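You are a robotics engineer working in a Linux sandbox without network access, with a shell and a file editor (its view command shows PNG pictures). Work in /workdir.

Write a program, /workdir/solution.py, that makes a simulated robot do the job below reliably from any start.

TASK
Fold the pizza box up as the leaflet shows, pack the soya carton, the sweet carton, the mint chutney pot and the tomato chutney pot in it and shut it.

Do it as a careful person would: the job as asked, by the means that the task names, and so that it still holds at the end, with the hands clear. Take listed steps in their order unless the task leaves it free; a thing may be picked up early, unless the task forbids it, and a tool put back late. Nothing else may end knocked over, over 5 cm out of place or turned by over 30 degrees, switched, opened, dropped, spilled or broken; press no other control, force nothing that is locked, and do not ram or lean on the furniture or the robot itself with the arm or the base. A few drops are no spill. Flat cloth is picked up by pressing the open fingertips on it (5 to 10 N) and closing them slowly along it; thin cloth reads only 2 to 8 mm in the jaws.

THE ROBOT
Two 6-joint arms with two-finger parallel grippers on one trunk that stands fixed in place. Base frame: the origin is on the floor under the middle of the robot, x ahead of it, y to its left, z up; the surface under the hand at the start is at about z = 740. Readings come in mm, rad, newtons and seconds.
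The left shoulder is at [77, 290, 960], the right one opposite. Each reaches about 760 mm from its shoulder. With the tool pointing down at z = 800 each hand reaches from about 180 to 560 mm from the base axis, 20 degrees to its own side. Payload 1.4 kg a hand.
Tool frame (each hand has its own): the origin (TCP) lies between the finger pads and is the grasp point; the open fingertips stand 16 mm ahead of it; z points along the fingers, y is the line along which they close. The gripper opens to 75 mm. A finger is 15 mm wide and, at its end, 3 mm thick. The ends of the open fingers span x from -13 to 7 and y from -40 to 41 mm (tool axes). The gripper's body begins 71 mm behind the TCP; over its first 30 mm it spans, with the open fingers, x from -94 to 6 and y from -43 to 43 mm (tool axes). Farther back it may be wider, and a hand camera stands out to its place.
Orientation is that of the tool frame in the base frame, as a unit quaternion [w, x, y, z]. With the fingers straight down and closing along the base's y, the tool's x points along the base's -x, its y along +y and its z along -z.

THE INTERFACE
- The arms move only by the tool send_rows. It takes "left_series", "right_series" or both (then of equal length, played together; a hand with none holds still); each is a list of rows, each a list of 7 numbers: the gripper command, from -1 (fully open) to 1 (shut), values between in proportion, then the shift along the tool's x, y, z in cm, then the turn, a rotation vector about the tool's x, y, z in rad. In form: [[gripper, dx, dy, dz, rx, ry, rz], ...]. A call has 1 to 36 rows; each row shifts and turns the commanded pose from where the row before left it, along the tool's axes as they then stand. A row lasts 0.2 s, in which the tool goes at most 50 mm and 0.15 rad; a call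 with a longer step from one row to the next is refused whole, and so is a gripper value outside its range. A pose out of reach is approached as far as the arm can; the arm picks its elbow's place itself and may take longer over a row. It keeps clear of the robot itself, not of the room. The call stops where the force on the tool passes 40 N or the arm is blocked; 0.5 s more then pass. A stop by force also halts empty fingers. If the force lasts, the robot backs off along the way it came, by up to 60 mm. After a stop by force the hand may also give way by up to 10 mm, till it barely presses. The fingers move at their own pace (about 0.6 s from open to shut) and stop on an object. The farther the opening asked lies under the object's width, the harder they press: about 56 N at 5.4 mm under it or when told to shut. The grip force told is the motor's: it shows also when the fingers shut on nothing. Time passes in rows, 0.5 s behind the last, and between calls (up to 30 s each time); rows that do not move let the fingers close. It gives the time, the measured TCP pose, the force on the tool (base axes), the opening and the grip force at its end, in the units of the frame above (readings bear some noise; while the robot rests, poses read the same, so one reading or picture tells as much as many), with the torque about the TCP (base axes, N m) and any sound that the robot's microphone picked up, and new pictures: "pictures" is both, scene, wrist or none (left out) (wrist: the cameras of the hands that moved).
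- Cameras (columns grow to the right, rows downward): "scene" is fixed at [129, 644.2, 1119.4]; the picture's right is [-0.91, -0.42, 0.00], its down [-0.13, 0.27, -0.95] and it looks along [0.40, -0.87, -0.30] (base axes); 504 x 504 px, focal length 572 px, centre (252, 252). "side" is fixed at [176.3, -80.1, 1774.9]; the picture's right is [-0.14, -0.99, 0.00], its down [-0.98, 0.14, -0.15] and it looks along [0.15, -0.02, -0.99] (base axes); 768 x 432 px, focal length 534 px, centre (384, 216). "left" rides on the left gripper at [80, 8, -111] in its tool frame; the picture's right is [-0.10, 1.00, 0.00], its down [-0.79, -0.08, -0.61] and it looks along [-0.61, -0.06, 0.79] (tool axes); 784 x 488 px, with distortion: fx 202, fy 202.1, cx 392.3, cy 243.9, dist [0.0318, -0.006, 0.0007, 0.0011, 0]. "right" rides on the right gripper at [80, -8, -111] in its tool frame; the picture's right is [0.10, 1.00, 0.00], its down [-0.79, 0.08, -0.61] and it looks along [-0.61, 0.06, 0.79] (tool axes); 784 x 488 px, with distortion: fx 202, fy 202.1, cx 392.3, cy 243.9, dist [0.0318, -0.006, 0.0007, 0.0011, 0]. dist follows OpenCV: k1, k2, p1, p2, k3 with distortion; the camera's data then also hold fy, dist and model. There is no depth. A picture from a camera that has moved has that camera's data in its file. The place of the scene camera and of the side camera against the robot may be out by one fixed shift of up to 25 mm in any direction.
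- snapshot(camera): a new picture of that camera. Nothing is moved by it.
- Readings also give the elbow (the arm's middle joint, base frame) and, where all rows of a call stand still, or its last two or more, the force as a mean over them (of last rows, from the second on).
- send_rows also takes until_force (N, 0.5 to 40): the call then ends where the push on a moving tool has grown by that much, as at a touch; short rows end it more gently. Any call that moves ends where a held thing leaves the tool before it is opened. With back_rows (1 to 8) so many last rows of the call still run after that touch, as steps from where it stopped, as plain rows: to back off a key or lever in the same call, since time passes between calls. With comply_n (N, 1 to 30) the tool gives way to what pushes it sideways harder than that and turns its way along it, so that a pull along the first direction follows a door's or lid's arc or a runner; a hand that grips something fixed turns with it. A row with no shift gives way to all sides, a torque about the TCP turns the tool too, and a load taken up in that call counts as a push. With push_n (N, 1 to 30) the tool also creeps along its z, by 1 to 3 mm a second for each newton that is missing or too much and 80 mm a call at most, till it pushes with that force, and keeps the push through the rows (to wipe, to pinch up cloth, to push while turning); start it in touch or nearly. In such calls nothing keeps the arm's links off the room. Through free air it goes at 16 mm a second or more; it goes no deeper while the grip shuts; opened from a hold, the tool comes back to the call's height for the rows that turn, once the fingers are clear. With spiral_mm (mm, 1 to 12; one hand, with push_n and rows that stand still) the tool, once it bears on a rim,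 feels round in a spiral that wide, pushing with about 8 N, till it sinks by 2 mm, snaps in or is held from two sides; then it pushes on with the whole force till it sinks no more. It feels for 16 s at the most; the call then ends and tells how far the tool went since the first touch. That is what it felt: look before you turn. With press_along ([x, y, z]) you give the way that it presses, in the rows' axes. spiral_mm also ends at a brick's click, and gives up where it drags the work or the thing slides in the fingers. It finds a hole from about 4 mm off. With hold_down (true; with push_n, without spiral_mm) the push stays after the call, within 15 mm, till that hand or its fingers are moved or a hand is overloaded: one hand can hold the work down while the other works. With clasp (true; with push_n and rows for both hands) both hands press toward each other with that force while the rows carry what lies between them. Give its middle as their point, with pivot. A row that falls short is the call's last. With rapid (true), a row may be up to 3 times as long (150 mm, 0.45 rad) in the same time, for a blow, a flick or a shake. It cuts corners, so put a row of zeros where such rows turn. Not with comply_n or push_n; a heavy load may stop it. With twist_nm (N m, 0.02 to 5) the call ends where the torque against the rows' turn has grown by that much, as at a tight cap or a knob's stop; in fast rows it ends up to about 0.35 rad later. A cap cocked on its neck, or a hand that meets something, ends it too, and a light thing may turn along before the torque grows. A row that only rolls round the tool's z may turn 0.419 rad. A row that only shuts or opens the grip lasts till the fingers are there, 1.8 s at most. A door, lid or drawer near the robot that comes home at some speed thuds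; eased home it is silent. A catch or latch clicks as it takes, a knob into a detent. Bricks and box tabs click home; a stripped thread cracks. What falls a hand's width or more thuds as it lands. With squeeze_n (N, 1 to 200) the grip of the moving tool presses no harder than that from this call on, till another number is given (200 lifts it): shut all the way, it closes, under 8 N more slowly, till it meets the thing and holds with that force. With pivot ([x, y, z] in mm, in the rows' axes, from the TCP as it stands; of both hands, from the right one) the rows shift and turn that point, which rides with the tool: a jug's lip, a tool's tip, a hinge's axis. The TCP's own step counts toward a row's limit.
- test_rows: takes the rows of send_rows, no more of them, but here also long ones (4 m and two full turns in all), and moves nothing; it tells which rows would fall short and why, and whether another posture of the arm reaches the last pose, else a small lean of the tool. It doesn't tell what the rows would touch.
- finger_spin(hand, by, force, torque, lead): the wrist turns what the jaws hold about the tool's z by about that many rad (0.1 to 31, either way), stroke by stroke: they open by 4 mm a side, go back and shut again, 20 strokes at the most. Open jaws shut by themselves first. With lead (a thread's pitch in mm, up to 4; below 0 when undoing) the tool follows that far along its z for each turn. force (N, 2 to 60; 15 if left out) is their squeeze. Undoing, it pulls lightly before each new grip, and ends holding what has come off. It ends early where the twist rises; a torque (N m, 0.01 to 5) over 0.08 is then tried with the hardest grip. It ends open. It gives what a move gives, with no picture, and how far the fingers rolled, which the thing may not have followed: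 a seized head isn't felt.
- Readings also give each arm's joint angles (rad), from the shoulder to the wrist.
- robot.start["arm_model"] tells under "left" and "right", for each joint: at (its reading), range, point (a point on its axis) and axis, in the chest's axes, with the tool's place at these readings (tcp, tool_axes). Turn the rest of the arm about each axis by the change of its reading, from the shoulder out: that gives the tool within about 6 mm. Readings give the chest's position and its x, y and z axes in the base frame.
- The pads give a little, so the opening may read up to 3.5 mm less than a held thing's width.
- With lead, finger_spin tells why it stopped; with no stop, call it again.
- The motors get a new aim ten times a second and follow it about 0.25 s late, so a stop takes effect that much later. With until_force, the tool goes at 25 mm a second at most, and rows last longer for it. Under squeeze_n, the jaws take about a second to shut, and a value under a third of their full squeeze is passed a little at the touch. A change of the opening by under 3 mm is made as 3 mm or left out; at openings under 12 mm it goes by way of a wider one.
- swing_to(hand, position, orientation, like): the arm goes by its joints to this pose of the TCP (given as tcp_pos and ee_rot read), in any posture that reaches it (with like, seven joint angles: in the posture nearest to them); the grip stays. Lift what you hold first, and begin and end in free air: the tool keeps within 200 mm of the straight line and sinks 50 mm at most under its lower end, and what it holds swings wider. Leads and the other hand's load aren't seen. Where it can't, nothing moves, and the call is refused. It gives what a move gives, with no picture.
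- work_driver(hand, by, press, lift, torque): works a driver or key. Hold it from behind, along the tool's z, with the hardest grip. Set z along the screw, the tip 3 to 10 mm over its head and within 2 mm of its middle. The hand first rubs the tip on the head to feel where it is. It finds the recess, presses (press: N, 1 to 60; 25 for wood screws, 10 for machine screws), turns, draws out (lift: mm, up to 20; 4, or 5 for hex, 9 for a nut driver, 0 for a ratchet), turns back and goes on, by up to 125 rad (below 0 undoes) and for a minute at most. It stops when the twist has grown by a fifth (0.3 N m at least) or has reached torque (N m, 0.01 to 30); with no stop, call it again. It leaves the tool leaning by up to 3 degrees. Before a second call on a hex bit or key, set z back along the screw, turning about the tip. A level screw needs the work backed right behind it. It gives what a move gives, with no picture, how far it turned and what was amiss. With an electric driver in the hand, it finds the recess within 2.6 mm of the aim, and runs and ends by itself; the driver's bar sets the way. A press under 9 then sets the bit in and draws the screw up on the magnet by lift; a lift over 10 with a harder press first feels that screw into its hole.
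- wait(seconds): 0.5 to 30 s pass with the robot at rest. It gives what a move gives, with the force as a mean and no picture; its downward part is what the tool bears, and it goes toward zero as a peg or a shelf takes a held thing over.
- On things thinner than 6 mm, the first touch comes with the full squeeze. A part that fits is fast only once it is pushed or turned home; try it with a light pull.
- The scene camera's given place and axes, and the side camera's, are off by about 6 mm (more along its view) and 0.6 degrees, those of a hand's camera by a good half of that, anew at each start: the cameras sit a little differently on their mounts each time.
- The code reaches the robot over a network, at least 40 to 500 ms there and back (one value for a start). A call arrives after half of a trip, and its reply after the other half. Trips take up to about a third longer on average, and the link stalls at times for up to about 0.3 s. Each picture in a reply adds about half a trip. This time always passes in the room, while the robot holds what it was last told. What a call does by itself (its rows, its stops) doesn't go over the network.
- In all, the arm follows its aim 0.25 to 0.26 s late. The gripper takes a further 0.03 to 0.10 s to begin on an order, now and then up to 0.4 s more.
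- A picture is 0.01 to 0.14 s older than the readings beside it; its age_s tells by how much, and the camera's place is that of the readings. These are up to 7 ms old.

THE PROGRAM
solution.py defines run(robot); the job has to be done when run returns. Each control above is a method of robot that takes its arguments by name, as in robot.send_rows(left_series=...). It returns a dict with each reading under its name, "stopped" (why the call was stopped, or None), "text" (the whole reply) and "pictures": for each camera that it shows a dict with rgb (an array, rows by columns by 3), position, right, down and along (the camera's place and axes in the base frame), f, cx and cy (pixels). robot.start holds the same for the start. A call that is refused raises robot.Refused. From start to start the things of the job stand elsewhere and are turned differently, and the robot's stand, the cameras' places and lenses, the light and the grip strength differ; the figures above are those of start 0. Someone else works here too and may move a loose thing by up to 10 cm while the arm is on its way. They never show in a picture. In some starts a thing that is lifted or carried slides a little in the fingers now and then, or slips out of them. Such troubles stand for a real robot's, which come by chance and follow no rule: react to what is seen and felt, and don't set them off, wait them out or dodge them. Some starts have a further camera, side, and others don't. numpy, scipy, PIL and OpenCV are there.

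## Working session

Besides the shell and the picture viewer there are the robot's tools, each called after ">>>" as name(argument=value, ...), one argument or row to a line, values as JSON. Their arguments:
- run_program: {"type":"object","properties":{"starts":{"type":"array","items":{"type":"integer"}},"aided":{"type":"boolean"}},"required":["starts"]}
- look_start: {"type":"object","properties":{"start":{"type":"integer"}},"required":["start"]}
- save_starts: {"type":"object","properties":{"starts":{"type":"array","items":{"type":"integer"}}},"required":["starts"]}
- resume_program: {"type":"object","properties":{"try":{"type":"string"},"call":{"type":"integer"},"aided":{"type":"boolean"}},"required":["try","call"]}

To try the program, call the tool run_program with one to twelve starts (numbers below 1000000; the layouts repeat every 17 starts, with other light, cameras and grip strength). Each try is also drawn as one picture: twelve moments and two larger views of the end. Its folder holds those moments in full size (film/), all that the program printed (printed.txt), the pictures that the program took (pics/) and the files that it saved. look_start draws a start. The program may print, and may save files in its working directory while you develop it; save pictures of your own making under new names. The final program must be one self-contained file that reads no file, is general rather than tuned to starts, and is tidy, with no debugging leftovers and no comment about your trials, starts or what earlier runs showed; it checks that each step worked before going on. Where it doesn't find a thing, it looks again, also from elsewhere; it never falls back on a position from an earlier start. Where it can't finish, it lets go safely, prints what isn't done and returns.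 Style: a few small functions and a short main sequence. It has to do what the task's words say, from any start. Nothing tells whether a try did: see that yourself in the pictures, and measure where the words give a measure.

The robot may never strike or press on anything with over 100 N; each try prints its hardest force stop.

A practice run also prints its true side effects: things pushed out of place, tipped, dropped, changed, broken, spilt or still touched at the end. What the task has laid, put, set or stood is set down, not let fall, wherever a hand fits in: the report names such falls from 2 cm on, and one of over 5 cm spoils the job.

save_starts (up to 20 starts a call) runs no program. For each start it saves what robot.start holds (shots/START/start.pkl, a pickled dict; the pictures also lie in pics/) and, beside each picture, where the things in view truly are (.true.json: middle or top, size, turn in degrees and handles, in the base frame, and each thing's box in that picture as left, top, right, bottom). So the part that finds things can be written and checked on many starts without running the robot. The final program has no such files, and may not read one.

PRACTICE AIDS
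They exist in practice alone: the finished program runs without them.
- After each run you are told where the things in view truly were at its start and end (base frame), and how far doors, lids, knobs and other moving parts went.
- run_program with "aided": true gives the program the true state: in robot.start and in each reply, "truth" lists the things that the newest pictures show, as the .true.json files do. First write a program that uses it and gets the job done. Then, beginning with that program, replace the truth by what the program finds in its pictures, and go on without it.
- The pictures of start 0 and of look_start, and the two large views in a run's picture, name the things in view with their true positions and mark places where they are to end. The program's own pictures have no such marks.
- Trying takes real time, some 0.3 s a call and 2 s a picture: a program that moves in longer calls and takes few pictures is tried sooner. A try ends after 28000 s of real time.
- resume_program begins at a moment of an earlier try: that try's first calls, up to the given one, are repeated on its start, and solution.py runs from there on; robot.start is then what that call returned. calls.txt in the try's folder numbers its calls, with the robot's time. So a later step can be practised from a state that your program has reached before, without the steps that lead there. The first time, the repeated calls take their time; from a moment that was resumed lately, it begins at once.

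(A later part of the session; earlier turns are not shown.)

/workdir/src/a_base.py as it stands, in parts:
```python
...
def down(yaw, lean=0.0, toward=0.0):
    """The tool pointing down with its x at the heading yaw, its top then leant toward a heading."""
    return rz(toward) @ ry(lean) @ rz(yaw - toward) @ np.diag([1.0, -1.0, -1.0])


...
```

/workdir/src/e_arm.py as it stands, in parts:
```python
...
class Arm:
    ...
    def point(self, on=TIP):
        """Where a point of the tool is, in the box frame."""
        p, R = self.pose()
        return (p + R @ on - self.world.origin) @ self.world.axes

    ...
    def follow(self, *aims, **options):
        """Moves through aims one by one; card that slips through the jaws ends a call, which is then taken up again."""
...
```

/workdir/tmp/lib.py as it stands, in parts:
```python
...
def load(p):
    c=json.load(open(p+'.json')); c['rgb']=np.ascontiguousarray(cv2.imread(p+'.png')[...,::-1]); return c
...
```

```bash
cd /workdir && cat src/g_fold.py src/h_two.py dev/harness.py dev/x2.py dev/x3.py
```

```text
# ---------------------------------------------------------------- creasing with one hand

PRESS = 24.0
HAND_LENGTH = 256.0         # from the wrist to the fingertips
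WRIST_TORQUE = 3800.0       # N mm that the wrist bears without being taken for blocked
CLEAR = 62.0                # a fingertip this high passes over the walls


class Straddle:
    """A hand whose inner finger stands on the card and holds it down, while its outer finger moves a panel.

    `out` is the heading from the inner to the outer finger. A positive lean raises the outer finger,
    a positive roll swings it toward the fingers' narrow edge.
    """

    def __init__(self, arm, foot, out, sense=None):
        self.arm, self.job, self.foot, self.out = arm, arm.job, vec(foot[0], foot[1], 2.5), out
        self.sense = sense or min((1, -1), key=lambda s: abs(arm.solve(*self.job.aim(self.foot, down(out + 90 * s))[:2])[0][5]))

    def aim(self, lean, width, jaws=None, roll=0, lift=None, drag=2.0):
        """The aim at this lean and width of the jaws: pressing as hard as the wrist bears, or else lifted."""
        out, (s, c) = self.out + self.sense * roll, sincos(lean)
        press = min(PRESS, (WRIST_TORQUE - drag * HAND_LENGTH * c) / (HAND_LENGTH * abs(s) + width * c / 2 + 1))
        force = -press * EZ - drag * rz(out) @ EX if lift is None else NO_FORCE
        return self.job.aim(self.foot + (lift or 0) * EZ, down(out + 90 * self.sense, -lean, out), jaws, force,
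                            TIP - self.sense * width / 2 * EY)

    def say(self, tag):  #dev
        D(tag, *[(self.arm.point(TIP + k * self.sense * self.arm.width / 2 * EY) - self.foot) @ rz(self.out) for k in (-1, 1)], 'w', self.arm.width, round(self.arm.grip), 'F', round(np.linalg.norm(self.job.reply[self.arm.hand + '_force'])))  #dev

    def lean(self):
        return np.degrees(np.arcsin(self.sense * self.arm.pose()[1][2, 1]))

    def plant(self, lean=1):
        high, low = (self.aim(lean, OPEN, OPEN, lift=lift) for lift in (CLEAR, 7))
        self.arm.travel(high, height=0)
        self.arm.settle(high, 2)
        self.arm.move(low, step=15, free=True)
        self.arm.settle(low, 1.5)
        self.arm.move(self.aim(lean, OPEN, lift=-2), self.aim(lean, OPEN), step=4)

    def stand(self, lean, jaws=None, drag=2.0, width=None, **options):
        """Leans about the planted finger and works the jaws."""
        self.arm.move(self.aim(lean, width or self.arm.width, jaws, drag=drag), turn=0.05, **options)

    def close(self, lean, least, squeeze=10):
        """Closes on the panel, keeping the planted finger in its place, till the jaws stand."""
        for _ in range(10):
            width = self.arm.width
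            self.stand(lean, least, 3, squeeze_n=squeeze)
            if self.arm.width > width - 1 or self.arm.width < least + 1:
                break
        self.say('close')  #dev

    def catch_flat_edge(self, lift=16):
        """Takes the edge of a flat panel with the very tip of the outer finger, and raises it a little."""
        for lean in (-2.5, -3.2, -3.9, -4.6):
            self.stand(lean)
            if self.lean() < -1.9:
                break
        self.close(lean, OPEN - 19)
        self.stand(lean, self.arm.width - 6, 4, squeeze_n=16)
        self.stand(lift, None, 5)
        self.say('first')  #dev

    def stroke(self, least):
        """Takes a raised edge on the outer finger's pad, leans over with it and closes to that width."""
        self.close(-1, least)
        self.stand(30, least, 3, max(least, self.arm.width - 8))
        self.say('lean')  #dev
        self.close(30, least)

    def leave(self):
        self.stand(min(self.lean(), 10), OPEN, width=OPEN, squeeze_n=200)
        self.arm.move(self.aim(3, OPEN, lift=8), self.aim(0, OPEN, lift=CLEAR), step=15, free=True)


def bend(arm, crease, goal, along=0.0):
    """Works a level crease, at a place along it, till its panel rests at about the goal's angle."""
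    job, world, panel = arm.job, arm.world, PANELS[crease]
    hinge, length = panel.at * panel.out + along * np.abs(np.cross(panel.out, EZ)), (panel.outline @ panel.out[:2]).max() - panel.at
    for _ in range(9):
        look(arm, Straddle(arm, hinge - 65 * panel.out, heading(panel.out)).aim(0, OPEN, OPEN, lift=90))
        rest = world.angle(crease)
        if rest > goal:
            return
        inset = min(58, OPEN - 5 - length * sincos(rest)[1])
        hand = Straddle(arm, hinge - inset * panel.out, heading(panel.out))
        try:
            hand.plant()
            if rest < 5:
                hand.catch_flat_edge(26 if crease == 'inner' else 16)
            else:
                hand.stroke(0.87 * inset - 0.4 * max(0, inset - 15))
            hand.leave()
        except Stopped:
            arm.withdraw()
        world.expect(crease, rest + 20, 20)
    raise Stuck(f'the {crease} panel does not stay up')


# ---------------------------------------------------------------- folding with both hands

def come_down(arm, point, R, jaws, height=CLEAR + 10):
    """Brings the fingertips straight down to a point of the box frame, without touching anything."""
    high, low = arm.job.aim((point[0], point[1], height), R, jaws), arm.job.aim(point, R, jaws)
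    arm.travel(high, squeeze_n=200)
    arm.settle(high, 2)
    arm.move(low, step=15, free=True)
    arm.settle(low, 2)


def pin(arm, x, y, R, jaws=OPEN, press=20.0):
    """Holds the box's floor down on the table with the fingertips."""
    come_down(arm, (x, y, 11), R, jaws)
    D('pin0', arm.point())  #dev
    arm.move(arm.job.aim((x, y, 0.5), R), arm.job.aim((x, y, 2.5), R, force=-press * EZ), step=4)


def unpin(arm):
    p, R = arm.pose()
    arm.move(Aim(p, R), Aim(p + 8 * EZ, R), step=4)
    arm.move(Aim(p + 90 * EZ, R), step=20, free=True)


def sweep_ear(arm, side, end):
    """Sweeps an ear round its upright crease, far enough for it to stay turned in."""
    R = down(0, 22, 45 * end) if side < 0 else down(0, 18, 90 * end)
    way = [vec(side * (86.5 - 46 * s), end * (88.2 + 46 * c), 31 - 8 * max(c, 0)) for s, c in map(sincos, np.arange(-50, 163, 12.5))]
    way[0] = way[0] + (10 * side * (side > 0), 8 * end, 0)
    come_down(arm, way[0], R, 0)
    arm.move(*(arm.job.aim(station, R) for station in way[1:]), step=8)
    D('ear', arm.point() - way[-1], arm.job.left.point(), arm.job.right.point())  #dev
    arm.move(*(arm.job.aim(station, R) for station in (*way[-2:10:-1], way[9])), step=10)
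    arm.move(arm.job.aim(way[9] + 55 * EZ, R), step=15, free=True)


def turn_ear(holder, pusher, side, end):
    """One hand holds the box by a side and keeps that upright; the other turns the side's ear."""
    y, lean = (-70, 35) if end > 0 else (50, 25)
    job, point, R = holder.job, (87 * side, y, 10), ry(3 * side) @ down(-90 * end, lean, -90 * end)
    come_down(holder, point, R, 45)
    holder.move(job.aim(point, R, 0), rest=4, squeeze_n=30)
    holder.move(job.aim(point, R, force=-12 * EZ))
    D('hold', holder.point(), holder.width, holder.grip)  #dev
    sweep_ear(pusher, side, end)
    holder.move(job.aim(point, R))
    holder.withdraw(45, TABLE + 100)


# Stations of the hand that works the front: y and z of a fingertip, the lean, the jaws' width and the push along y and z.
RAISE = vec((-211, 5, 28, 75, 0, 0), (-208, 0, 28, 75, 1, -1.5), (-192, 0, 28, 75, 2.5, -1.5), (-192, 10, 28, 75, 2, 0.5), (-188, 24, 28, 75, 2.5, 1), (-179, 42, 28, 75, 2.5, 1),
            (-160, 56, 28, 75, 2.5, 1), (-136, 68, 28, 75, 2, 0.5), (-112, 76, 28, 75, 2, 0), (-90, 78, 28, 75, 2, 0),
            (-125, 76, 28, 75, 0, 0), (-150, 125, 28, 75, 0, 0))
ROLL = vec((-190, 56, 26, 0, 0, 0), (-150, 58, 26, 0, 0, 0), (-128, 68, 26, 0, 1, 0), (-108, 75, 26, 10, 2, 0), (-88, 78, 24, 35, 3.5, 0),
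           (-72, 75, 20, 60, 3.5, -1.5), (-60, 65, 15, 65, 2, -3), (-55, 51, 10, 65, 0, -4), (-58, 36, 6, 62, -1.5, -5),
           (-66, 24, 3, 56, -2.5, -5), (-75, 18, 1, 45, -3, -3), (-79, 16, 0, 24, -1, -1))


def work_front(arm, x, table, finger):
    """Leads one fingertip through stations: finger is 1 for the one nearer the lid, -1 for the other."""
    way = [arm.job.aim((x, y, z), spin(np.radians(lean) * EX) @ down(0, np.interp(y, (-160, -80), (0, 5))), width, (0, *push),
                       TIP - finger * width / 2 * EY) for y, z, lean, width, *push in table]
    high = way[0]._replace(p=way[0].p + 60 * EZ)
    arm.travel(high, squeeze_n=200)
    arm.settle(high, 2)
    arm.move(way[0], step=15, free=True)
    arm.settle(way[0], 1.5)
    arm.follow(*way[1:], step=7)


def press_tabs(holder, presser):
    """Presses on the rolled wall that the other hand pinches, till the tabs are in their slots."""
    job, R = holder.job, down(65, 20, 130)
    y = holder.point()[1]
    come_down(presser, (-64, y, 64), R, 0, 85)
    for f in (0, 4, 8, 12, 16, 20, 25):  #dev
        presser.move(job.aim((-64, y, 54), R, force=-f * EZ), step=3)  #dev
        D('press', f, presser.point(), holder.point(), holder.width, holder.grip)  #dev
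    unpin(presser)


def roll_front(holder, pusher):
    """Raises the front wall, rolls its top and the inner wall over the ears and pinches the tabs home."""
    job = holder.job
    pin(holder, 28, 50, down(90, 25, 90), press=25)
    if not getattr(job, 'skip', 0):  #dev
        work_front(pusher, 20, RAISE, -1)
    cp('raised')  #dev
    work_front(pusher, 60, ROLL, 1)
    cp('rolled')  #dev
    pusher.follow(job.aim((60, -88.2, 18), down(0, 5), 0), rest=5, squeeze_n=30)
    D('pinch', pusher.point(), pusher.width)  #dev
    pusher.follow(job.aim((60, -88.2, 18), down(0, 5), 0), rest=3, squeeze_n=8)
    D('pinch', pusher.point(), pusher.width, pusher.grip)  #dev
    unpin(holder)
    cp('pinched')  #dev
    press_tabs(pusher, holder)
    holder.park()
    pusher.withdraw(30, TABLE + 140)
import pickle
np.set_printoptions(precision=1, suppress=True, linewidth=170)
AB={'right side':'side+','left side':'side-','right front ear':'fe+','left front ear':'fe-','right back ear':'be+','left back ear':'be-','front wall':'front','wall top':'top','inner wall':'inner','back wall':'back','right lid wing':'w+','left lid wing':'w-','lid flap':'flap'}
class Spy:
    def __init__(s,robot): s.r=robot; s.start=robot.start; s.Refused=robot.Refused; s.n=0; s.T={}; s.seen={}; s.near=99; s.cps={}; s.log=[]; s.job=None; s.note({k:v for k,v in robot.start.items() if 'hand' not in k})
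    def note(s,r):
        for t in r.get('truth') or []: s.T[t['name'].replace('pizza box ','')]=t
        s.log.append(dict(n=s.n,r={k:v for k,v in r.items() if k not in('pictures','text','arm_model')}))
        for k,v in r.items():
            if not (k.startswith(('left_','right_','chest','stop')) or 'allow a turn' in k or k in('t','text','truth','pictures','arm_model','taken')): print('  ##',s.n,k,':',str(v)[:160])
        if r.get('stopped'): print('  ## stopped',s.n,r['stopped'][11:90])
    def __getattr__(s,name):
        def f(**k):
            r=getattr(s.r,name)(**k); s.n+=1; s.note(r); return r
        return f
    def news(s):
        o=''
        for n,t in s.T.items():
            if 'now' in t and abs(s.seen.get(n,0)-t['now'])>=.8: s.seen[n]=t['now']; o+=f" {AB.get(n,n)}={t['now']:.0f}"
        b=s.T.get('pizza box')
        if b:
            v=np.r_[b['centre'][:2],b['centre'][2]-741,b['yaw']%360,b['tilt']]
            if abs(v-s.seen.get('box',0)).max()>1.3: s.seen['box']=v; o+=' box(%s)'%','.join('%.0f'%a for a in v)
        if s.near<20: o+=f' near{s.near:.0f}'
        s.near=99; return o
SPY=None
def D(*a,quiet=False):
    if not (quiet and QUIET): print(SPY.n,*[round(float(x),1) if isinstance(x,(float,np.floating)) else x for x in a],SPY.news())
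QUIET=True
def check_hands(arm,q):
    o=arm.job.left if arm.hand=='right' else arm.job.right; a,b=arm.pose(q),o.pose(o.meant)
    if np.linalg.norm(a[0]-b[0])<330:
        d=cKDTree(cloud(o.hand,*b,1-o.jaws/37.5)).query(cloud(arm.hand,*a,1-arm.jaws/37.5),distance_upper_bound=60)[0].min(); SPY.near=min(SPY.near,d)
        if d<5: print(f'  ## hands {d:.0f}',arm.hand,a[0])
def cp(name):
    j=SPY.job; SPY.cps[name]=(SPY.n,pickle.dumps(dict(n=SPY.n,T=SPY.T,seen=SPY.seen,world=j.world.__dict__,extra={k:v for k,v in j.__dict__.items() if k not in('robot','reply','world','left','right')},reply={k:v for k,v in j.reply.items() if k.startswith(('left','right'))},arms={a.hand:{k:v for k,v in a.__dict__.items() if k not in('job','world')} for a in(j.left,j.right)})))
def truepose(arm):
    W=arm.world; pic=arm.picture(); g=W.camera_at_box(pic,W.state)
    ch,_,sup=match_box(pic,g,np.diag(vec(8,8,8,.04,.04,.04)**2),W.angles,W.doubts,W.card_limit(pic)); pc,C=nudged(g,ch)
    m,M=nudged(pic['mount'],W.state[SLOTS[arm.hand]][-6:]); R=C@M.T; return pc-R@m,R,sum(sup.values())
def peek(cam='side'):
    SPY.snapshot(camera=cam); D('peek')
def run(robot):
    global SPY
    SPY=Spy(robot); st=STATE and pickle.loads(STATE)
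    if st: SPY.start={**st['reply'],**robot.start}
    j=SPY.job=Job(SPY)
    if st:
        SPY.n=st['n']; SPY.T={**st['T'],**SPY.T}; SPY.seen=st['seen']; j.world.__dict__.update(st['world']); j.__dict__.update(st['extra'])
        for a in(j.left,j.right): a.__dict__.update(st['arms'][a.hand])
    try: experiment(j)
    except Exception:
        import traceback,sys; e=sys.exc_info(); print('EXC',repr(e[1])[:150],[f'{f.name}:{f.lineno}' for f in traceback.extract_tb(e[2])][1:])
    D('end t=%.0f'%j.reply.get('t',0)); cp('end'); pickle.dump(SPY.cps,open('cps.pkl','wb')); pickle.dump(SPY.log,open('log.pkl','wb'))
    print('\n'*3000+' '*3000)
NEW=set()
QUIET=False
def experiment(j):
    W=j.world; W.trust('left'); W.trust('right'); j.left.at=j.right.at=TIP
    look(j.right)
    j.right.park()
    for s in (-1,1): turn_ear(j.left,j.right,s,1)
    j.left.park(); cp('be')
    for s in (-1,1): turn_ear(j.right,j.left,s,-1)
    j.left.park()
    for n in ('front ear+','front ear-','back ear+','back ear-'): W.expect(n,85,6)
    look(j.right); cp('ears')
    for i in range(3):
        hand=Straddle(j.right,vec(0,-130,0),-90); hand.plant(); hand.catch_flat_edge(26); g=j.right.grip; hand.leave(); W.expect('inner',5,3); look(j.right)
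        if g>1.5: break
    cp('strip')
    roll_front(j.right,j.left); j.left.park()
    for n in ('front','top','inner','front ear+','front ear-','side+','side-'): j.world.expect(n,90,2)
    look(j.right); cp('roll')
QUIET=False
def experiment(j):
    a,h=j.right,j.left; a.park()
    p,R=h.pose(); s=vec(10,80,0)
    h.move(Aim(p+s,R),step=12); j.world.state[:2]+=(h.pose()[0]-p)[:2]; t=h.point(); D('slid',t,h.width)
    h.follow(j.aim(t,down(0,5),10),rest=3); D('open',h.width,h.grip)
    for l in (-5,-15,-24):
        h.follow(j.aim(t+(6,0,-4),down(0,l)),turn=0.05); D('lean',h.point(),h.point(vec(-94,0,-71)),h.width,h.grip)
    cp('leant')
    for f in (2,5,8,12,16,20,25,30):
        h.follow(j.aim(t+(6,0,-8),down(0,-27),force=(0,0,-f),at=vec(-94,0,-71)),step=3); D('press',f,h.point(),h.point(vec(-94,0,-71)),h.width,h.grip,vec(*j.reply['left_force']))
    cp('pressed'); peek('scene')
    h.follow(j.aim(t+(6,0,5),down(0,-20)))
    h.withdraw(40,TABLE+110); D('open'); h.park()
    for n in ('front','top','inner','front ear+','front ear-','side+','side-'): j.world.expect(n,90,2)
    look(j.right); cp('roll')
```

```bash
cd /workdir && cat src/c_vision.py src/d_world.py; cat tmp/lib.py tmp/geo.py tmp/crop.py pr dev/coll.py
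```

```text
# ---------------------------------------------------------------- pictures

CARD_OVER_TABLE = 0.26      # how much the card's log(red / blue) lies above the table's
UNSURE = 10.0               # a panel whose angle is in this much doubt is not used to place the box


def project(picture, pose, points):
    """Pixels of points, seen by a camera at pose = (position, axes); nan for what lies out of its sight."""
    x, y, z = np.moveaxis((points - pose[0]) @ pose[1], -1, 0)
    z = np.where(z > 0.39 * np.hypot(x, y), z, np.nan)
    x, y = x / z, y / z
    k1, k2, p1, p2, k3 = picture.get('dist', np.zeros(5))
    r2 = x * x + y * y
    k = 1 + r2 * (k1 + r2 * (k2 + r2 * k3))
    x, y = x * k + 2 * p1 * x * y + p2 * (r2 + 2 * x * x), y * k + p1 * (r2 + 2 * y * y) + 2 * p2 * x * y
    return np.stack([picture['f'] * x + picture['cx'], picture.get('fy', picture['f']) * y + picture['cy']], -1) - 0.5


def colours_at(picture, pixels):
    """Smoothed colours at a grid of pixels; black outside the picture."""
    if 'smooth' not in picture:
        picture['smooth'] = cv2.GaussianBlur(picture['rgb'].astype(np.float32), (0, 0), 0.7)
    return cv2.remap(picture['smooth'], np.nan_to_num(pixels, nan=-9).astype(np.float32), None, cv2.INTER_LINEAR)


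def brownness(colours):
    return np.log((colours[..., 0] + 4) / (colours[..., 2] + 4))


def table_grid(x0, x1, y0, y1, step, z):
    x, y = np.meshgrid(np.arange(x0, x1, step), np.arange(y0, y1, step))
    return np.dstack([x, y, np.full(x.shape, z)]).astype(float)


def find_edges(picture, pixels, normals, reach, limit):
    """For each pixel, how far along its normal the card ends and the table begins; nan where no such edge is near."""
    steps = np.arange(-reach - 4, reach + 4.1, 0.5)
    colours = colours_at(picture, pixels[:, None] + steps[None, :, None] * normals[:, None])
    brown, green = brownness(colours), colours[..., 1]
    inside, outside = np.s_[:, 3:-13], np.s_[:, 13:-3]
    fits = (brown[inside] > limit) & (brown[outside] < limit) & (brown[outside] > limit - 0.3) & (green.min(1, keepdims=True) > 1) \
        & (green[outside] > 0.75 * green[inside]) & (green[inside] > 0.3 * green[outside])
    drop = np.where(fits, brown[inside] - brown[outside], 0)
    best = (np.minimum(drop, 0.3) * (1 - 0.3 * np.abs(steps[8:-8]) / reach)).argmax(1)
    rows, near = np.arange(len(best))[:, None], best[:, None] + np.arange(3, 14)
    window = colours[rows, near]
    slope = np.einsum('nkc,nc->nk', window[:, 2:] - window[:, :-2], window[:, -1] - window[:, 0]).clip(1e-3) ** 2
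    return np.where(drop[rows[:, 0], best] > 0.14, np.sum(slope * steps[near[:, 1:-1]], 1) / slope.sum(1), np.nan)


def nudged(pose, change):
    return pose[0] + change[:3], spin(change[3:6]) @ pose[1]


def match_box(picture, pose, spread, angles, doubts, limit):
    """Fits the camera's pose (box frame, with covariance spread) and the crease angles to the box's outline.

    Returns the changes to both, their covariance and the share of each panel's outline that was found.
    """
    size = 6 + len(angles)
    root = np.zeros((size, size))
    root[:6, :6], root[6:, 6:] = np.linalg.cholesky(spread), np.diag(doubts)
    state, sure = np.zeros(size), {'floor': True}
    for name, doubt in zip(CREASES, doubts):
        sure[name] = doubt < UNSURE and sure[PANELS[name].parent]
    for reach in (20, 12, 7, 4, 3):
        change = root @ state
        now = nudged(pose, change)
        index, face, points, outward = silhouette(angles + change[6:], now[0])
        pixels = project(picture, now, points)
        along = project(picture, now, points + np.cross(outward, points - now[0]) / 300) - pixels
        normals = along[:, ::-1] * (1, -1) / np.linalg.norm(along, axis=1, keepdims=True)
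        normals *= np.sign(np.sum(normals * (project(picture, now, points + outward) - pixels), 1))[:, None]
        edges = find_edges(picture, pixels, normals, reach, limit)
        found = np.isfinite(edges) & np.array(list(sure.values()))[EDGE_PANEL[index]]
        targets = (pixels + edges[:, None] * normals)[found]

        def misses(trial):
            change = root @ trial
            seen = project(picture, nudged(pose, change), edge_places(angles + change[6:], index[found], face[found]))
            return np.nan_to_num(np.sum((seen - targets) * normals[found], 1))

        def costs(trial):
            scale, miss = max(0.6, reach / 6), misses(trial)
            return np.concatenate([np.sign(miss) * np.sqrt(np.log1p((miss / scale) ** 2)), trial])

        fit = least_squares(costs, state, max_nfev=15)
        state = fit.x
    good = index[found][np.abs(misses(state)) < 1.2]
    support = {name: int(np.sum(EDGE_PANEL[good] == i)) for i, name in enumerate(PANELS)}
    return root @ state, root @ np.linalg.inv(fit.jac.T @ fit.jac) @ root.T, support


def fingertip_pixel(grey, guess):
    """The apex of the dark finger near a pixel: the middle of its topmost row that is four pixels wide."""
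    zoom, (left, top) = 4, np.round(guess - 16).astype(int)
    patch = cv2.resize(grey[top:top + 40, left:left + 32], None, fx=zoom, fy=zoom, interpolation=cv2.INTER_LINEAR)
    dark = patch < (np.percentile(patch, 3) + np.percentile(patch, 70)) / 2
    row = max(np.flatnonzero(dark.sum(1) < 4 * zoom), default=0)
    return vec(left, top) + (vec(np.flatnonzero(dark[row]).mean() if dark[row].any() else np.nan, row) + 0.5) / zoom - 0.5


# ---------------------------------------------------------------- what is known

APEX = vec(7, 39.2, 12.5)    # the tool point at which fingertip_pixel finds an open finger
SLOTS = {'left': np.s_[3:45], 'right': np.s_[45:87], 'scene': np.s_[87:93], 'side': np.s_[93:99]}


class World:
    """A Kalman filter over the box's place and the flaws of both arms and all cameras, with the crease angles beside it."""

    def __init__(self):
        self.state, sigma = np.zeros(99), np.ones(99)
        for hand in SIDE:
            flaws = [np.r_[[2.0] * 3, 0.005 + 0.04 * np.abs(axis)] for axis, _ in links(hand)] + [vec(4, 4, 4, 0.008, 0.008, 0.008)]
            flaws[0][:3] = 5
            sigma[SLOTS[hand]] = np.ravel(flaws)
        sigma[SLOTS['scene']] = sigma[SLOTS['side']] = vec(15, 15, 15, 0.012, 0.012, 0.012)
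        self.spread = np.diag(sigma ** 2)
        self.angles, self.doubts = np.zeros(len(CREASES)), np.full(len(CREASES), 0.05)
        self.limits, self.support = {}, {}

    @property
    def origin(self):
        return vec(self.state[0], self.state[1], TABLE)

    @property
    def axes(self):
        return rz(self.state[2])

    def angle(self, crease):
        return self.angles[CREASES.index(crease)]

    def expect(self, crease, angle, doubt):
        self.angles[CREASES.index(crease)], self.doubts[CREASES.index(crease)] = angle, doubt
        NEW.add(crease)  #dev

    def loosen(self, shift=8.0, turn=3.0):
        """The box may have moved, and its raised panels a little."""
        self.doubts = np.maximum(self.doubts, 3.0 * (self.angles > 3))
        self.spread[:3], self.spread[:, :3] = 0, 0
        self.spread[:3, :3] = np.diag([shift, shift, turn]) ** 2

    def trust(self, hand):
        """This arm's flaws are known well enough; no later picture is to change them."""
        self.spread[SLOTS[hand]], self.spread[:, SLOTS[hand]] = 0, 0

    def tool(self, hand, q, slack, state=None):
        """The true TCP pose at the joint readings q; slack tells to which side the shoulder's play was last taken up."""
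        flaws = (self.state if state is None else state)[SLOTS[hand]].reshape(7, 6)
        weight = 8.6 * np.sin(q[1]) + 5.3 * np.sin(q[1] + q[2] - 0.24) + 1.5 * np.sin(q[1:4].sum())
        return forward(hand, q + vec(-0.0033 * slack, 0.0013 * (weight - 9), 0, 0, 0, 0), flaws)[:2]

    def camera(self, picture, state=None):
        """The true pose of the camera that took a picture."""
        flaw = (self.state if state is None else state)[SLOTS[picture['camera']]][-6:]
        position, axes = nudged(picture['mount'], flaw)
        if picture['camera'] not in SIDE:
            return position, axes
        p, R = self.tool(picture['camera'], picture['joints'], picture['slack'], state)
        return p + R @ position, R @ axes

    def camera_at_box(self, picture, state):
        position, axes = self.camera(picture, state)
        back = rz(-state[2])
        return back @ (position - vec(state[0], state[1], TABLE)), back @ axes

    def slopes(self, measure, camera):
        """The Jacobian of a measure of the state that depends on the box and one camera."""
        value = measure(self.state)
        H = np.zeros((len(value), len(self.state)))
        for i in np.r_[0:3, SLOTS[camera]]:
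            H[:, i] = (measure(self.state + 1e-4 * (np.arange(len(self.state)) == i)) - value) / 1e-4
        return H

    def learn_fingertips(self, pictures):
        """Ties a hand's camera to its open fingertips, from pictures with different backgrounds."""
        first = pictures[0]
        grey = np.max([cv2.GaussianBlur(picture['rgb'].astype(np.float32).mean(2), (0, 0), 0.5) for picture in pictures], 0)

        def apexes(state):
            return project(first, nudged(first['mount'], state[SLOTS[first['camera']]][-6:]), APEX * vec((1, 1, 1), (1, -1, 1))).ravel()

        miss = np.ravel([fingertip_pixel(grey, guess) for guess in apexes(self.state).reshape(2, 2)]) - apexes(self.state)
        if np.all(np.abs(miss) < 14):
            H = self.slopes(apexes, first['camera'])
            gain = self.spread @ H.T @ np.linalg.inv(H @ self.spread @ H.T + 0.4 ** 2 * np.eye(4))
            self.state, self.spread = self.state + gain @ miss, self.spread - gain @ H @ self.spread

    def card_limit(self, picture):
        """The brownness that parts card from table in this camera's pictures."""
        if picture['camera'] not in self.limits:
            colours = colours_at(picture, project(picture, self.camera(picture), table_grid(220, 560, -560, 400, 4, TABLE)))
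            lit = colours[..., 1] > 0.6 * np.percentile(colours[..., 1], 80)
            counts, bins = np.histogram(brownness(colours[lit]), np.arange(-0.3, 1.0, 0.02))
            counts = np.convolve(counts, [1, 2, 3, 2, 1], 'same')
            gap = round(CARD_OVER_TABLE / 0.02)
            self.limits[picture['camera']] = bins[np.argmax(counts[:-gap] * np.sqrt(counts[gap:]))] + 0.01 + CARD_OVER_TABLE / 2
        return self.limits[picture['camera']]

    def votes(self, picture, grid):
        """For points of the table: 1 where the picture shows card toward them, -1 where it doesn't, 0 where it can't tell."""
        colours = colours_at(picture, project(picture, self.camera(picture), grid))
        above = brownness(colours) - self.card_limit(picture)
        lit = colours[..., 1] > 0.45 * np.percentile(colours[..., 1][colours[..., 1] > 0], 80)
        return (lit * np.where((above > 0) & (above < 0.3), 1, -1)).astype(np.float32)

    def search(self, picture, turns):
        """Puts the box where its shape best covers the card in a picture, trying these turns of it."""
        grid, patch = table_grid(-240, 1040, -880, 680, 4, TABLE), table_grid(-400, 400, -400, 400, 4, 0)
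        votes, eye, best = self.votes(picture, grid), self.camera_at_box(picture, self.state)[0], (-np.inf,)
        shape = hits_box(self.angles, eye, patch.reshape(-1, 3)).reshape(patch.shape[:2]).astype(np.float32)
        shape = 1.5 * shape - 0.5 * cv2.dilate(shape, np.ones((11, 11)))
        for yaw in self.state[2] + turns:
            turned = cv2.warpAffine(shape, cv2.getRotationMatrix2D((100, 100), -yaw, 1), shape.shape)
            _, score, _, (column, row) = cv2.minMaxLoc(cv2.matchTemplate(votes, turned, cv2.TM_CCORR))
            best = max(best, (score, *grid[row + 100, column + 100, :2], yaw))
        self.state[:3] = best[1:]
        self.loosen(25, 6)

    def read_creases(self, picture):
        """Gives each crease in doubt the angle at which the box's shape best covers the card in a picture."""
        patch, eye = table_grid(-260, 260, -300, 420, 4, 0), self.camera_at_box(picture, self.state)[0]
        votes = self.votes(picture, self.origin + patch @ self.axes.T).ravel()
        rays, votes = patch.reshape(-1, 3)[votes != 0], votes[votes != 0]
        for i in np.flatnonzero(self.doubts >= UNSURE):
            tries = np.arange(max(0, self.angles[i] - 2.5 * self.doubts[i]), self.angles[i] + 2.5 * self.doubts[i], 3.0)
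            scores = [votes[hits_box(np.where(np.arange(len(CREASES)) == i, angle, self.angles), eye, rays)].sum() for angle in tries]
            self.angles[i], self.doubts[i] = tries[np.argmax(scores - ((tries - self.angles[i]) / self.doubts[i]) ** 2)], 4.0

    def see(self, picture, least=40):
        """Updates everything from the box's outline in a picture, if enough of that is found; tells whether it was."""
        def away_from(pose):
            def measure(state):
                position, axes = self.camera_at_box(picture, state)
                return np.r_[position - pose[0], rotvec_of(axes @ pose[1].T)]
            return measure

        noise = np.diag(vec(0.7, 0.7, 0.7, 0.0025, 0.0025, 0.0025) ** 2)
        guess = self.camera_at_box(picture, self.state)
        H = self.slopes(away_from(guess), picture['camera'])
        before = H @ self.spread @ H.T + noise
        change, after, self.support = match_box(picture, guess, before, self.angles, self.doubts, self.card_limit(picture))
        if sum(self.support.values()) < least:
            return False
        start, measure = self.state, away_from(nudged(guess, change))
        for _ in range(3):
            H = self.slopes(measure, picture['camera'])
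            gain = self.spread @ H.T @ np.linalg.inv(H @ self.spread @ H.T + noise)
            self.state = start + gain @ (H @ (self.state - start) - measure(self.state))
        settled = np.eye(len(start)) - gain @ H
        self.spread = settled @ self.spread @ settled.T + gain @ (noise + after[:6, :6]) @ gain.T
        self.angles, self.doubts = self.angles + change[6:], np.sqrt(np.diag(after)[6:])
        return True


def labelled(picture, camera, reply, slack=0.0):
    """A picture with what World needs to know of it: its camera, that camera's mount and the arm's joints."""
    position = vec(*picture['position'])
    u, _, vt = np.linalg.svd(vec(picture['right'], picture['down'], picture['along']).T)
    if camera not in SIDE:
        return dict(picture, camera=camera, mount=(position, u @ vt))
    p, R = reading(reply, camera)
    return dict(picture, camera=camera, mount=((position - p) @ R, R.T @ u @ vt), joints=inverse(camera, p, R)[0], slack=slack)


import glob,json,pickle,time,sys,os
os.chdir('/workdir')
for f in sorted(glob.glob('/workdir/src/[a-z]_*.py')): exec(compile(open(f).read(),f,'exec'))
np.set_printoptions(precision=1,suppress=True,linewidth=170)
def load(p):
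    c=json.load(open(p+'.json')); c['rgb']=np.ascontiguousarray(cv2.imread(p+'.png')[...,::-1]); return c
def draw(W,pic,pose=None):
    im=np.ascontiguousarray(pic['rgb'][...,::-1]); pose=pose or W.camera_at_box(pic,W.state)
    for u in project(pic,pose,silhouette(W.angles,pose[0])[2]):
        if np.isfinite(u).all(): cv2.circle(im,tuple((u*8).round().astype(int)),5,(255,0,0),-1,cv2.LINE_AA,3)
    return im
def D(*a,**k): pass
def check_hands(*a): pass
class Mock:
    def __init__(s,r): s.start=r
def restore(run,name):
    d=glob.glob(f'runs/{run:03d}_*')[0]; st=pickle.loads(pickle.load(open(d+'/cps.pkl','rb'))[name][1]); j=Job(Mock(st['reply'])); j.world.__dict__.update(st['world']); j.__dict__.update(st['extra'])
    for a in(j.left,j.right): a.__dict__.update(st['arms'][a.hand])
    return j
NEW=set()
exec(open('/workdir/tmp/lib.py').read()); exec(open('/workdir/dev/coll.py').read())
def base(p,R,box):
    A=rz(box[2]); return vec(box[0],box[1],TABLE)+A@p, A@R
def marg(h,tip,R,box):
    p,Rb=base(vec(*tip)-R@TIP,R,box); return inverse(h,p,Rb)[1]
def cl(h,tip,R,w): return cloud(h,vec(*tip)-R@TIP,R,1-w/37.5)
def clear(a,b): return cKDTree(a).query(b)[0].min()
def shelf(c,box):
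    q=vec(box[0],box[1],TABLE)+c@rz(box[2]).T; m=q[:,2]<865
    return (q[m,0]-192).min() if m.any() else 99
def earpath(s,e,r=42,a0=-35,a1=118,z=24,n=7):
    return [vec(86.5*s-s*r*sincos(a)[0],88.2*e+e*r*sincos(a)[1],z) for a in np.linspace(a0,a1,n)]
import sys,glob,cv2,numpy as np
d=glob.glob(f'/workdir/runs/{int(sys.argv[1]):03d}_*')[0]; cam=sys.argv[2]; x0,y0,x1,y1,k,cols=map(int,sys.argv[3:9])
fs=sorted(glob.glob(d+f'/pics/*_{cam}.png'))
if len(sys.argv)>9: fs=[fs[int(i)] for i in sys.argv[9].split(',')]
I=[cv2.resize(cv2.imread(f)[y0:y1,x0:x1],None,fx=k/10,fy=k/10,interpolation=cv2.INTER_CUBIC) for f in fs]
while len(I)%cols: I.append(I[0]*0)
cv2.imwrite('/workdir/tmp/a.png',np.vstack([np.hstack(I[i:i+cols]) for i in range(0,len(I),cols)])); print(len(fs))
#!/bin/bash
cd /workdir; d=$(ls -d runs/*|tail -${1:-1}|head -1); echo $d; grep -v '^\s*$' $d/printed.txt | cut -c1-330
from scipy.spatial import cKDTree
def hand_cloud(h,w):
    P=[]
    for H in np.arange(0,81,5.):
        x0=-5-H if H<=53 else max(-99,-58-(H-53)*2.3); t=3+min(H,62)*.31
        for x in np.linspace(x0,7,int((7-x0)/6)+2):
            tt=3+(t-3)*np.clip((x-x0)/25+H/100,0,1)
            for s in(1,-1): P+=[(x,s*w/2,16-H),(x,s*(w/2+tt),16-H)]
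    for x in np.linspace(-94,6,13):
        for y in np.linspace(-45,45,12): P+=[(x,y,-71),(x,y,-101)]
    for z in np.arange(-100,-215,-8):
        for a in np.arange(0,6.28,.3): r=30 if z>-140 else 40; P.append((-44+r*np.cos(a),r*np.sin(a),z))
    for x in np.arange(-10,80,6): P.append((x,8*SIDE[h],-122))
    for d in np.random.default_rng(0).normal(size=(40,3)): P.append([88,8*SIDE[h],-118]+15*d/np.linalg.norm(d))
    return np.array(P)
CLOUD={}
def cloud(h,p,R,g):
    w=round(37.5*(1-g)/15)*15
    if (h,w) not in CLOUD: CLOUD[h,w]=hand_cloud(h,w)
    return p+CLOUD[h,w]@R.T
```

```bash
cd /workdir && ls runs | tail -8; ls runs/062_start13 runs/062_start13/film runs/062_start13/pics; ls start0 start0/pics; python3 -c "
import json
for t in json.load(open('shots/13/pics/000_side.true.json')) if 0 else []: pass
"; ls shots/13 shots/13/pics
```

```text
055_start13
056_start13
057_start13
058_start13
059_start13
060_start13
061_start13
062_start13
runs/062_start13:
calls.txt
cps.pkl
film
film.png
log.pkl
pics
printed.txt
solution.py

runs/062_start13/film:
00_669s.png
01_669s.png
02_669s.png
03_698s.png
04_698s.png
05_698s.png
06_698s.png
07_698s.png
08_698s.png
09_714s.png
10_714s.png
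11_714s.png

runs/062_start13/pics:
423_scene.json
423_scene.png
428_right.json
428_right.png
start0:
pics

start0/pics:
000_left.json
000_left.png
000_right.json
000_right.png
000_scene.json
000_scene.png
000_side.json
000_side.png
shots/13:
pics
start.pkl

shots/13/pics:
000_left.json
000_left.png
000_left.true.json
000_right.json
000_right.png
000_right.true.json
000_scene.json
000_scene.png
000_scene.true.json
000_side.json
000_side.png
000_side.true.json
```

View /workdir/runs/062_start13/film.png

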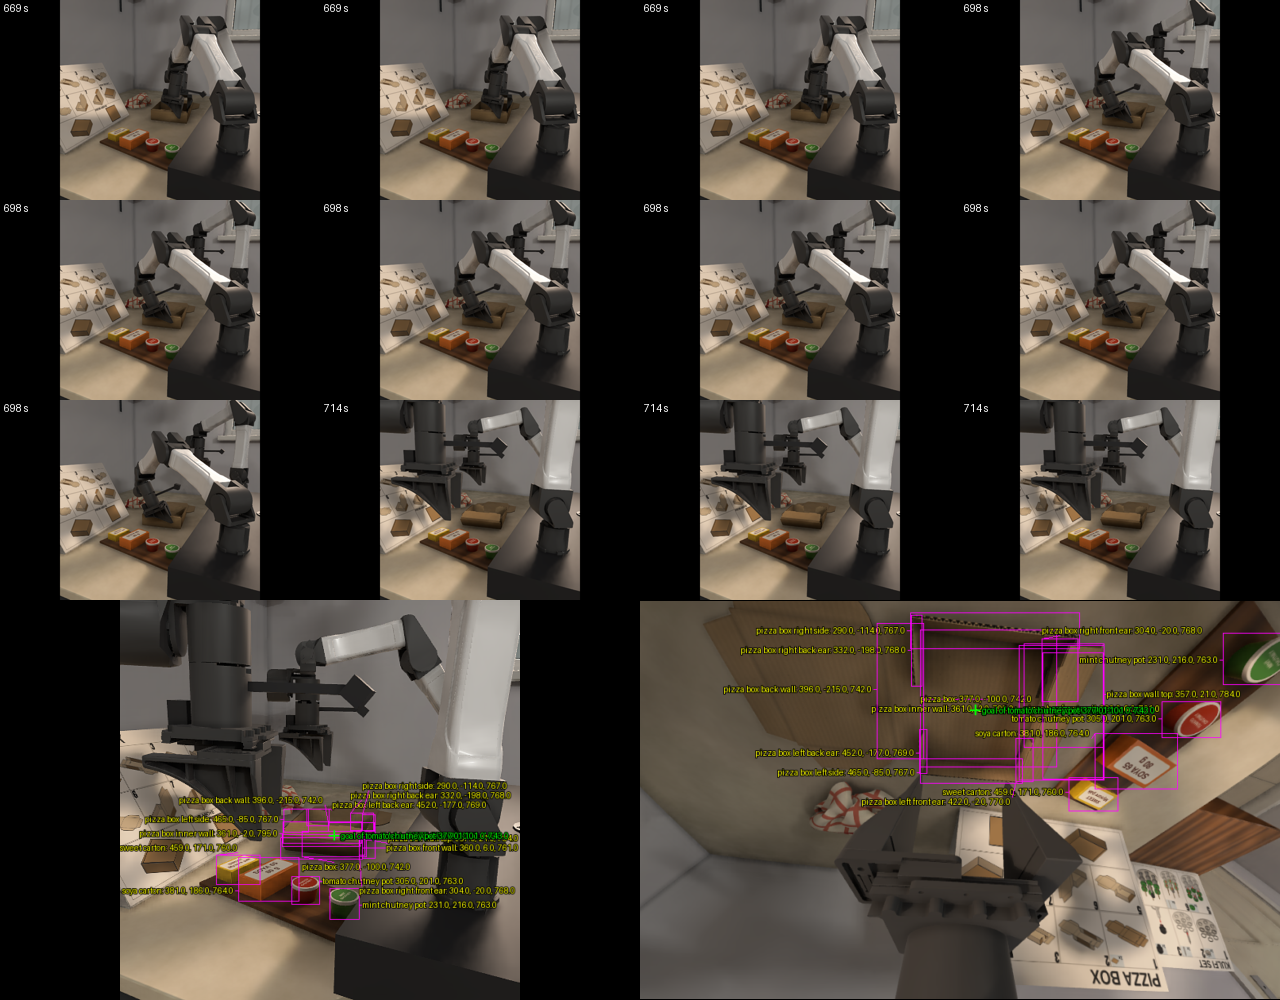

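```bash
cd /workdir && python3 -c "
import json
T=json.load(open('shots/13/pics/000_side.true.json'))
T=T if isinstance(T,list) else T.get('things',T)
for t in T: print({k:v for k,v in t.items() if k!='box'})
"; ./pr
```

```text
{'name': 'pizza box', 'centre': [392.0, -180.0, 741.0], 'size': [173.0, 183.0, 3.0], 'yaw': -172.0, 'tilt': 0, 'foot_top_z': [740.0, 743.0]}
{'name': 'soya carton', 'centre': [381.0, 186.0, 764.0], 'size': [100.0, 52.0, 32.0], 'yaw': -101.0, 'tilt': 0, 'foot_top_z': [748.0, 780.0]}
{'name': 'pizza box inside', 'top': [393.0, -182.0, 743.0], 'size': [146.0, 146.0], 'yaw': -172.0}
{'name': 'sweet carton', 'centre': [459.0, 171.0, 760.0], 'size': [72.0, 42.0, 24.0], 'yaw': -101.0, 'tilt': 0, 'foot_top_z': [748.0, 772.0]}
{'name': 'mint chutney pot', 'centre': [231.0, 216.0, 763.0], 'size': [46.0, 46.0, 30.0], 'yaw': -101.0, 'tilt': 0, 'foot_top_z': [748.0, 778.0]}
{'name': 'tomato chutney pot', 'centre': [305.0, 201.0, 763.0], 'size': [46.0, 46.0, 30.0], 'yaw': -101.0, 'tilt': 0, 'foot_top_z': [748.0, 778.0]}
{'name': 'snack board', 'centre': [344.0, 194.0, 744.0], 'size': [130.0, 300.0, 8.0], 'yaw': -101.0, 'tilt': 0, 'foot_top_z': [740.0, 748.0]}
{'name': 'pizza box right front ear', 'centre': [266.0, -79.0, 741.0], 'handles': [[267.0, -56.0, 741.0]], 'moves': 'turns', 'axis': [0.99, 0.14, 0.0], 'pivot': [269.0, -108.0, 741.0], 'now': -0.0, 'shut_open': [90.0, 0.0]}
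{'name': 'pizza box right side', 'centre': [282.0, -195.0, 741.0], 'moves': 'turns', 'axis': [-0.14, 0.99, 0.0], 'pivot': [307.0, -192.0, 741.0], 'now': 0.0, 'shut_open': [90.0, 0.0]}
{'name': 'pizza box inner wall', 'centre': [369.0, -9.0, 741.0], 'handles': [[366.0, 8.0, 741.0]], 'moves': 'turns', 'axis': [0.99, 0.14, 0.0], 'pivot': [372.0, -33.0, 741.0], 'now': 0.0, 'shut_open': [90.0, 0.0]}
{'name': 'pizza box front wall', 'centre': [376.0, -64.0, 741.0], 'moves': 'turns', 'axis': [0.99, 0.14, 0.0], 'pivot': [380.0, -89.0, 741.0], 'now': -0.0, 'shut_open': [90.0, 0.0]}
{'name': 'pizza box wall top', 'centre': [373.0, -36.0, 741.0], 'moves': 'turns', 'axis': [0.99, 0.14, 0.0], 'pivot': [373.0, -40.0, 741.0], 'now': -0.0, 'shut_open': [90.0, 0.0]}
{'name': 'pizza box right back ear', 'centre': [298.0, -310.0, 741.0], 'handles': [[305.0, -331.0, 741.0]], 'moves': 'turns', 'axis': [-0.99, -0.14, 0.0], 'pivot': [293.0, -283.0, 741.0], 'now': 0.0, 'shut_open': [90.0, 0.0]}
{'name': 'pizza box left front ear', 'centre': [487.0, -48.0, 741.0], 'handles': [[474.0, -27.0, 741.0]], 'moves': 'turns', 'axis': [0.99, 0.14, 0.0], 'pivot': [492.0, -77.0, 741.0], 'now': -0.0, 'shut_open': [90.0, 0.0]}
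{'name': 'pizza box back wall', 'centre': [408.0, -296.0, 741.0], 'moves': 'turns', 'axis': [-0.99, -0.14, 0.0], 'pivot': [405.0, -271.0, 741.0], 'now': -0.0, 'shut_open': [90.0, 0.0]}
{'name': 'pizza box left side', 'centre': [503.0, -165.0, 741.0], 'moves': 'turns', 'axis': [0.14, -0.99, 0.0], 'pivot': [478.0, -168.0, 741.0], 'now': 0.0, 'shut_open': [90.0, 0.0]}
runs/062_start13
352 slid [ 50.6 -84.1  25.1] 8.4  box(379,-97,2,189,0)
353 follow [ 49.  -82.8  27.9] 10.5  inner=117 top=60 box(381,-97,3,189,1)
353 open 10.5 2.4 
354 follow [ 53.4 -82.1  24.1] 10.5  box(379,-99,1,190,0)
354 lean [ 53.4 -82.1  24.1] [-46.5 -82.8 104.2] 10.5 2.3 
355 follow [ 54.  -82.1  25.7] 10.5 
355 lean [ 54.  -82.1  25.7] [-58.5 -83.1  86.9] 10.5 2.4 
356 follow [ 54.  -81.8  26.8] 10.5 
356 lean [ 54.  -81.8  26.8] [-66.8 -81.9  69.4] 10.5 3.2 
357 follow [-68.6 -81.6  62.3] 10.5 
357 press 2 [ 54.6 -80.9  27.3] [-68.6 -81.6  62.3] 10.5 2.5 [-4.6  3.1  4.4] 
358 follow [-69.2 -81.7  63. ] 10.5 
358 press 5 [ 54.  -81.   27.9] [-69.2 -81.7  63. ] 10.5 2.5 [-1.3  0.4  7.4] 
359 follow [-69.3 -81.2  63. ] 10.5  inner=115 top=62
359 press 8 [ 53.9 -80.6  27.9] [-69.3 -81.2  63. ] 10.5 2.4 [-2.7  1.7 10.2] 
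360 follow [-69.3 -80.8  63.3] 10.5  inner=113 top=64
360 press 12 [ 53.9 -80.3  28.2] [-69.3 -80.8  63.3] 10.5 2.8 [-3.5  2.8 13.8] 
361 follow [-69.2 -79.9  63.2] 10.5  inner=108 top=69
361 press 16 [ 54.  -79.6  28. ] [-69.2 -79.9  63.2] 10.5 2.7 [-2.9  2.3 18.5] 
362 follow [-70.  -79.9  63.2] 10.5 
362 press 20 [ 53.  -79.5  27.7] [-70.  -79.9  63.2] 10.5 2.6 [-0.1 -0.1 21.3] 
363 follow [-69.1 -79.9  62.7] 10.5 
363 press 25 [ 54.1 -79.9  27.6] [-69.1 -79.9  62.7] 10.5 3.0 [-1.6  1.4 27. ] 
364 follow [-68.7 -80.8  59.2] 10.5 
364 press 30 [ 54.6 -80.9  24.5] [-68.7 -80.8  59.2] 10.5 2.5 [-4.9  2.7 31.2] 
365 peek 
366 follow [ 53.2 -83.7  27.8] 10.5  inner=111 top=67 box(375,-98,11,189,3)
368 open  fe+=85 side+=86 inner=70 front=52 top=40 side-=84 box(377,-100,1,189,0)
370 look 231 [ 367.3 -101.   188.1] front:57 top:90 inner:90 side+:89 front ear+:90 side-:84 front ear-:90  fe-=88
370 end t=714 
```

```bash
cd /workdir && cat > dev/x3.py <<'E'
QUIET=True
def experiment(j):
    a,h=j.right,j.left
    t=vec(49,-82.8,27.9); rail=vec(-94,0,-71)
    def say(*a): D(*a,h.point(),h.width,h.grip,vec(*j.reply['left_force']))
    for f in (8,16,20):
        h.follow(j.aim(t+(6,0,-8),down(0,-27),force=(0,0,-f),at=rail),step=3); say('press',f)
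    for jaws,sq in ((7,8),(4,14),(0,25),(0,50)):
        h.follow(j.aim(t+(6,0,-8),down(0,-27),jaws,force=(0,0,-20),at=rail),rest=4,squeeze_n=sq); say('jaws',jaws,sq)
    h.follow(j.aim(t+(6,0,-8),down(0,-27),force=(0,0,-28),at=rail),step=3); say('press',28)
    for jaws,sq in ((14,50),(0,6),(14,50),(0,12)):
        h.follow(j.aim(t+(6,0,-8),down(0,-27),jaws,force=(0,0,-28),at=rail),rest=4,squeeze_n=sq); say('jaws',jaws,sq)
    cp('pressed')
    h.follow(j.aim(t+(6,0,-8),down(0,-27),40,at=rail),rest=3); say('open')
E
./mk x3 62 leant
```

```text
062_start13 356
```

>>> resume_program(
  try="062_start13",
  call=356,
  aided=true,
)

```text
start 13: the program ran to its end; ended at 713 s after 13 calls; force stops 0; side effects: snack box roll is still touched; picture: runs/063_start13/film.png
truly, at the start (base frame, mm): pizza box middle [392.0, -180.0, 741.0], turned -172.0 degrees; soya carton middle [381.0, 186.0, 764.0], turned -101.0 degrees; pizza box inside top [393.0, -182.0, 743.0], turned -172.0 degrees; sweet carton middle [459.0, 171.0, 760.0], turned -101.0 degrees; mint chutney pot middle [231.0, 216.0, 763.0], turned -101.0 degrees; tomato chutney pot middle [305.0, 201.0, 763.0], turned -101.0 degrees; snack board middle [344.0, 194.0, 744.0], turned -101.0 degrees; pizza box right front ear middle [266.0, -79.0, 741.0], turned to -0.0 degrees (shut 90.0, open 0.0); pizza box right side middle [282.0, -195.0, 741.0], turned to 0.0 degrees (shut 90.0, open 0.0); pizza box inner wall middle [369.0, -9.0, 741.0], turned to 0.0 degrees (shut 90.0, open 0.0); pizza box front wall middle [376.0, -64.0, 741.0], turned to -0.0 degrees (shut 90.0, open 0.0); pizza box wall top middle [373.0, -36.0, 741.0], turned to -0.0 degrees (shut 90.0,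 open 0.0); pizza box right back ear middle [298.0, -310.0, 741.0], turned to 0.0 degrees (shut 90.0, open 0.0); pizza box left front ear middle [487.0, -48.0, 741.0], turned to -0.0 degrees (shut 90.0, open 0.0); pizza box back wall middle [408.0, -296.0, 741.0], turned to -0.0 degrees (shut 90.0, open 0.0); pizza box left side middle [503.0, -165.0, 741.0], turned to 0.0 degrees (shut 90.0, open 0.0)
truly, at the end (base frame, mm): pizza box middle [380.0, -99.0, 741.0], turned -170.0 degrees; soya carton middle [381.0, 186.0, 764.0], turned -101.0 degrees; pizza box inside top [380.0, -101.0, 743.0], turned -170.0 degrees; sweet carton middle [459.0, 171.0, 760.0], turned -101.0 degrees; mint chutney pot middle [231.0, 216.0, 763.0], turned -101.0 degrees; tomato chutney pot middle [305.0, 201.0, 763.0], turned -101.0 degrees; pizza box right front ear middle [308.0, -22.0, 767.0], turned to 90.0 degrees (shut 90.0, open 0.0); pizza box wall top middle [365.0, -13.0, 791.0], turned to 90.5 degrees (shut 90.0, open 0.0); pizza box front wall middle [365.0, -9.0, 767.0], turned to 90.5 degrees (shut 90.0, open 0.0); pizza box inner wall middle [366.0, -16.0, 767.0], turned to 88.7 degrees (shut 90.0, open 0.0); pizza box right side middle [295.0, -114.0, 767.0], turned to 89.4 degrees (shut 90.0, open 0.0); pizza box left side middle [466.0, -84.0, 767.0], turned to 89.4 degrees (shut 90.0, open 0.0); pizza box right back ear middle [338.0, -197.0, 767.0], turned to 87.2 degrees (shut 90.0, open 0.0); snack board middle [344.0, 194.0, 744.0], turned -101.0 degrees; pizza box left back ear middle [453.0, -176.0, 767.0], turned to 90.1 degrees (shut 90.0, open 0.0); pizza box back wall middle [400.0, -214.0, 742.0], turned to 0.0 degrees (shut 90.0, open 0.0)
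truly, parts that move: pizza box right front ear turns from 90 (shut) to 0 (open) degrees: -0 at the start, -0 to 90 on the way, 90 at the end; pizza box right side turns from 90 (shut) to 0 (open) degrees: 0 at the start, 0 to 89.4 on the way, 89.4 at the end; pizza box inner wall turns from 90 (shut) to 0 (open) degrees: 0 at the start, 0 to 116.9 on the way, 88.7 at the end; pizza box front wall turns from 90 (shut) to 0 (open) degrees: -0 at the start, -0 to 90.5 on the way, 90.5 at the end; pizza box wall top turns from 90 (shut) to 0 (open) degrees: -0 at the start, -0 to 91.5 on the way, 90.5 at the end; pizza box right back ear turns from 90 (shut) to 0 (open) degrees: 0 at the start, 0 to 87.3 on the way, 87.2 at the end; pizza box left front ear turns from 90 (shut) to 0 (open) degrees: -0 at the start, -0 to -0 on the way, -0 at the end; pizza box back wall turns from 90 (shut) to 0 (open) degrees: -0 at the start, -0.8 to 0.5 on the way, 0 at the end
```

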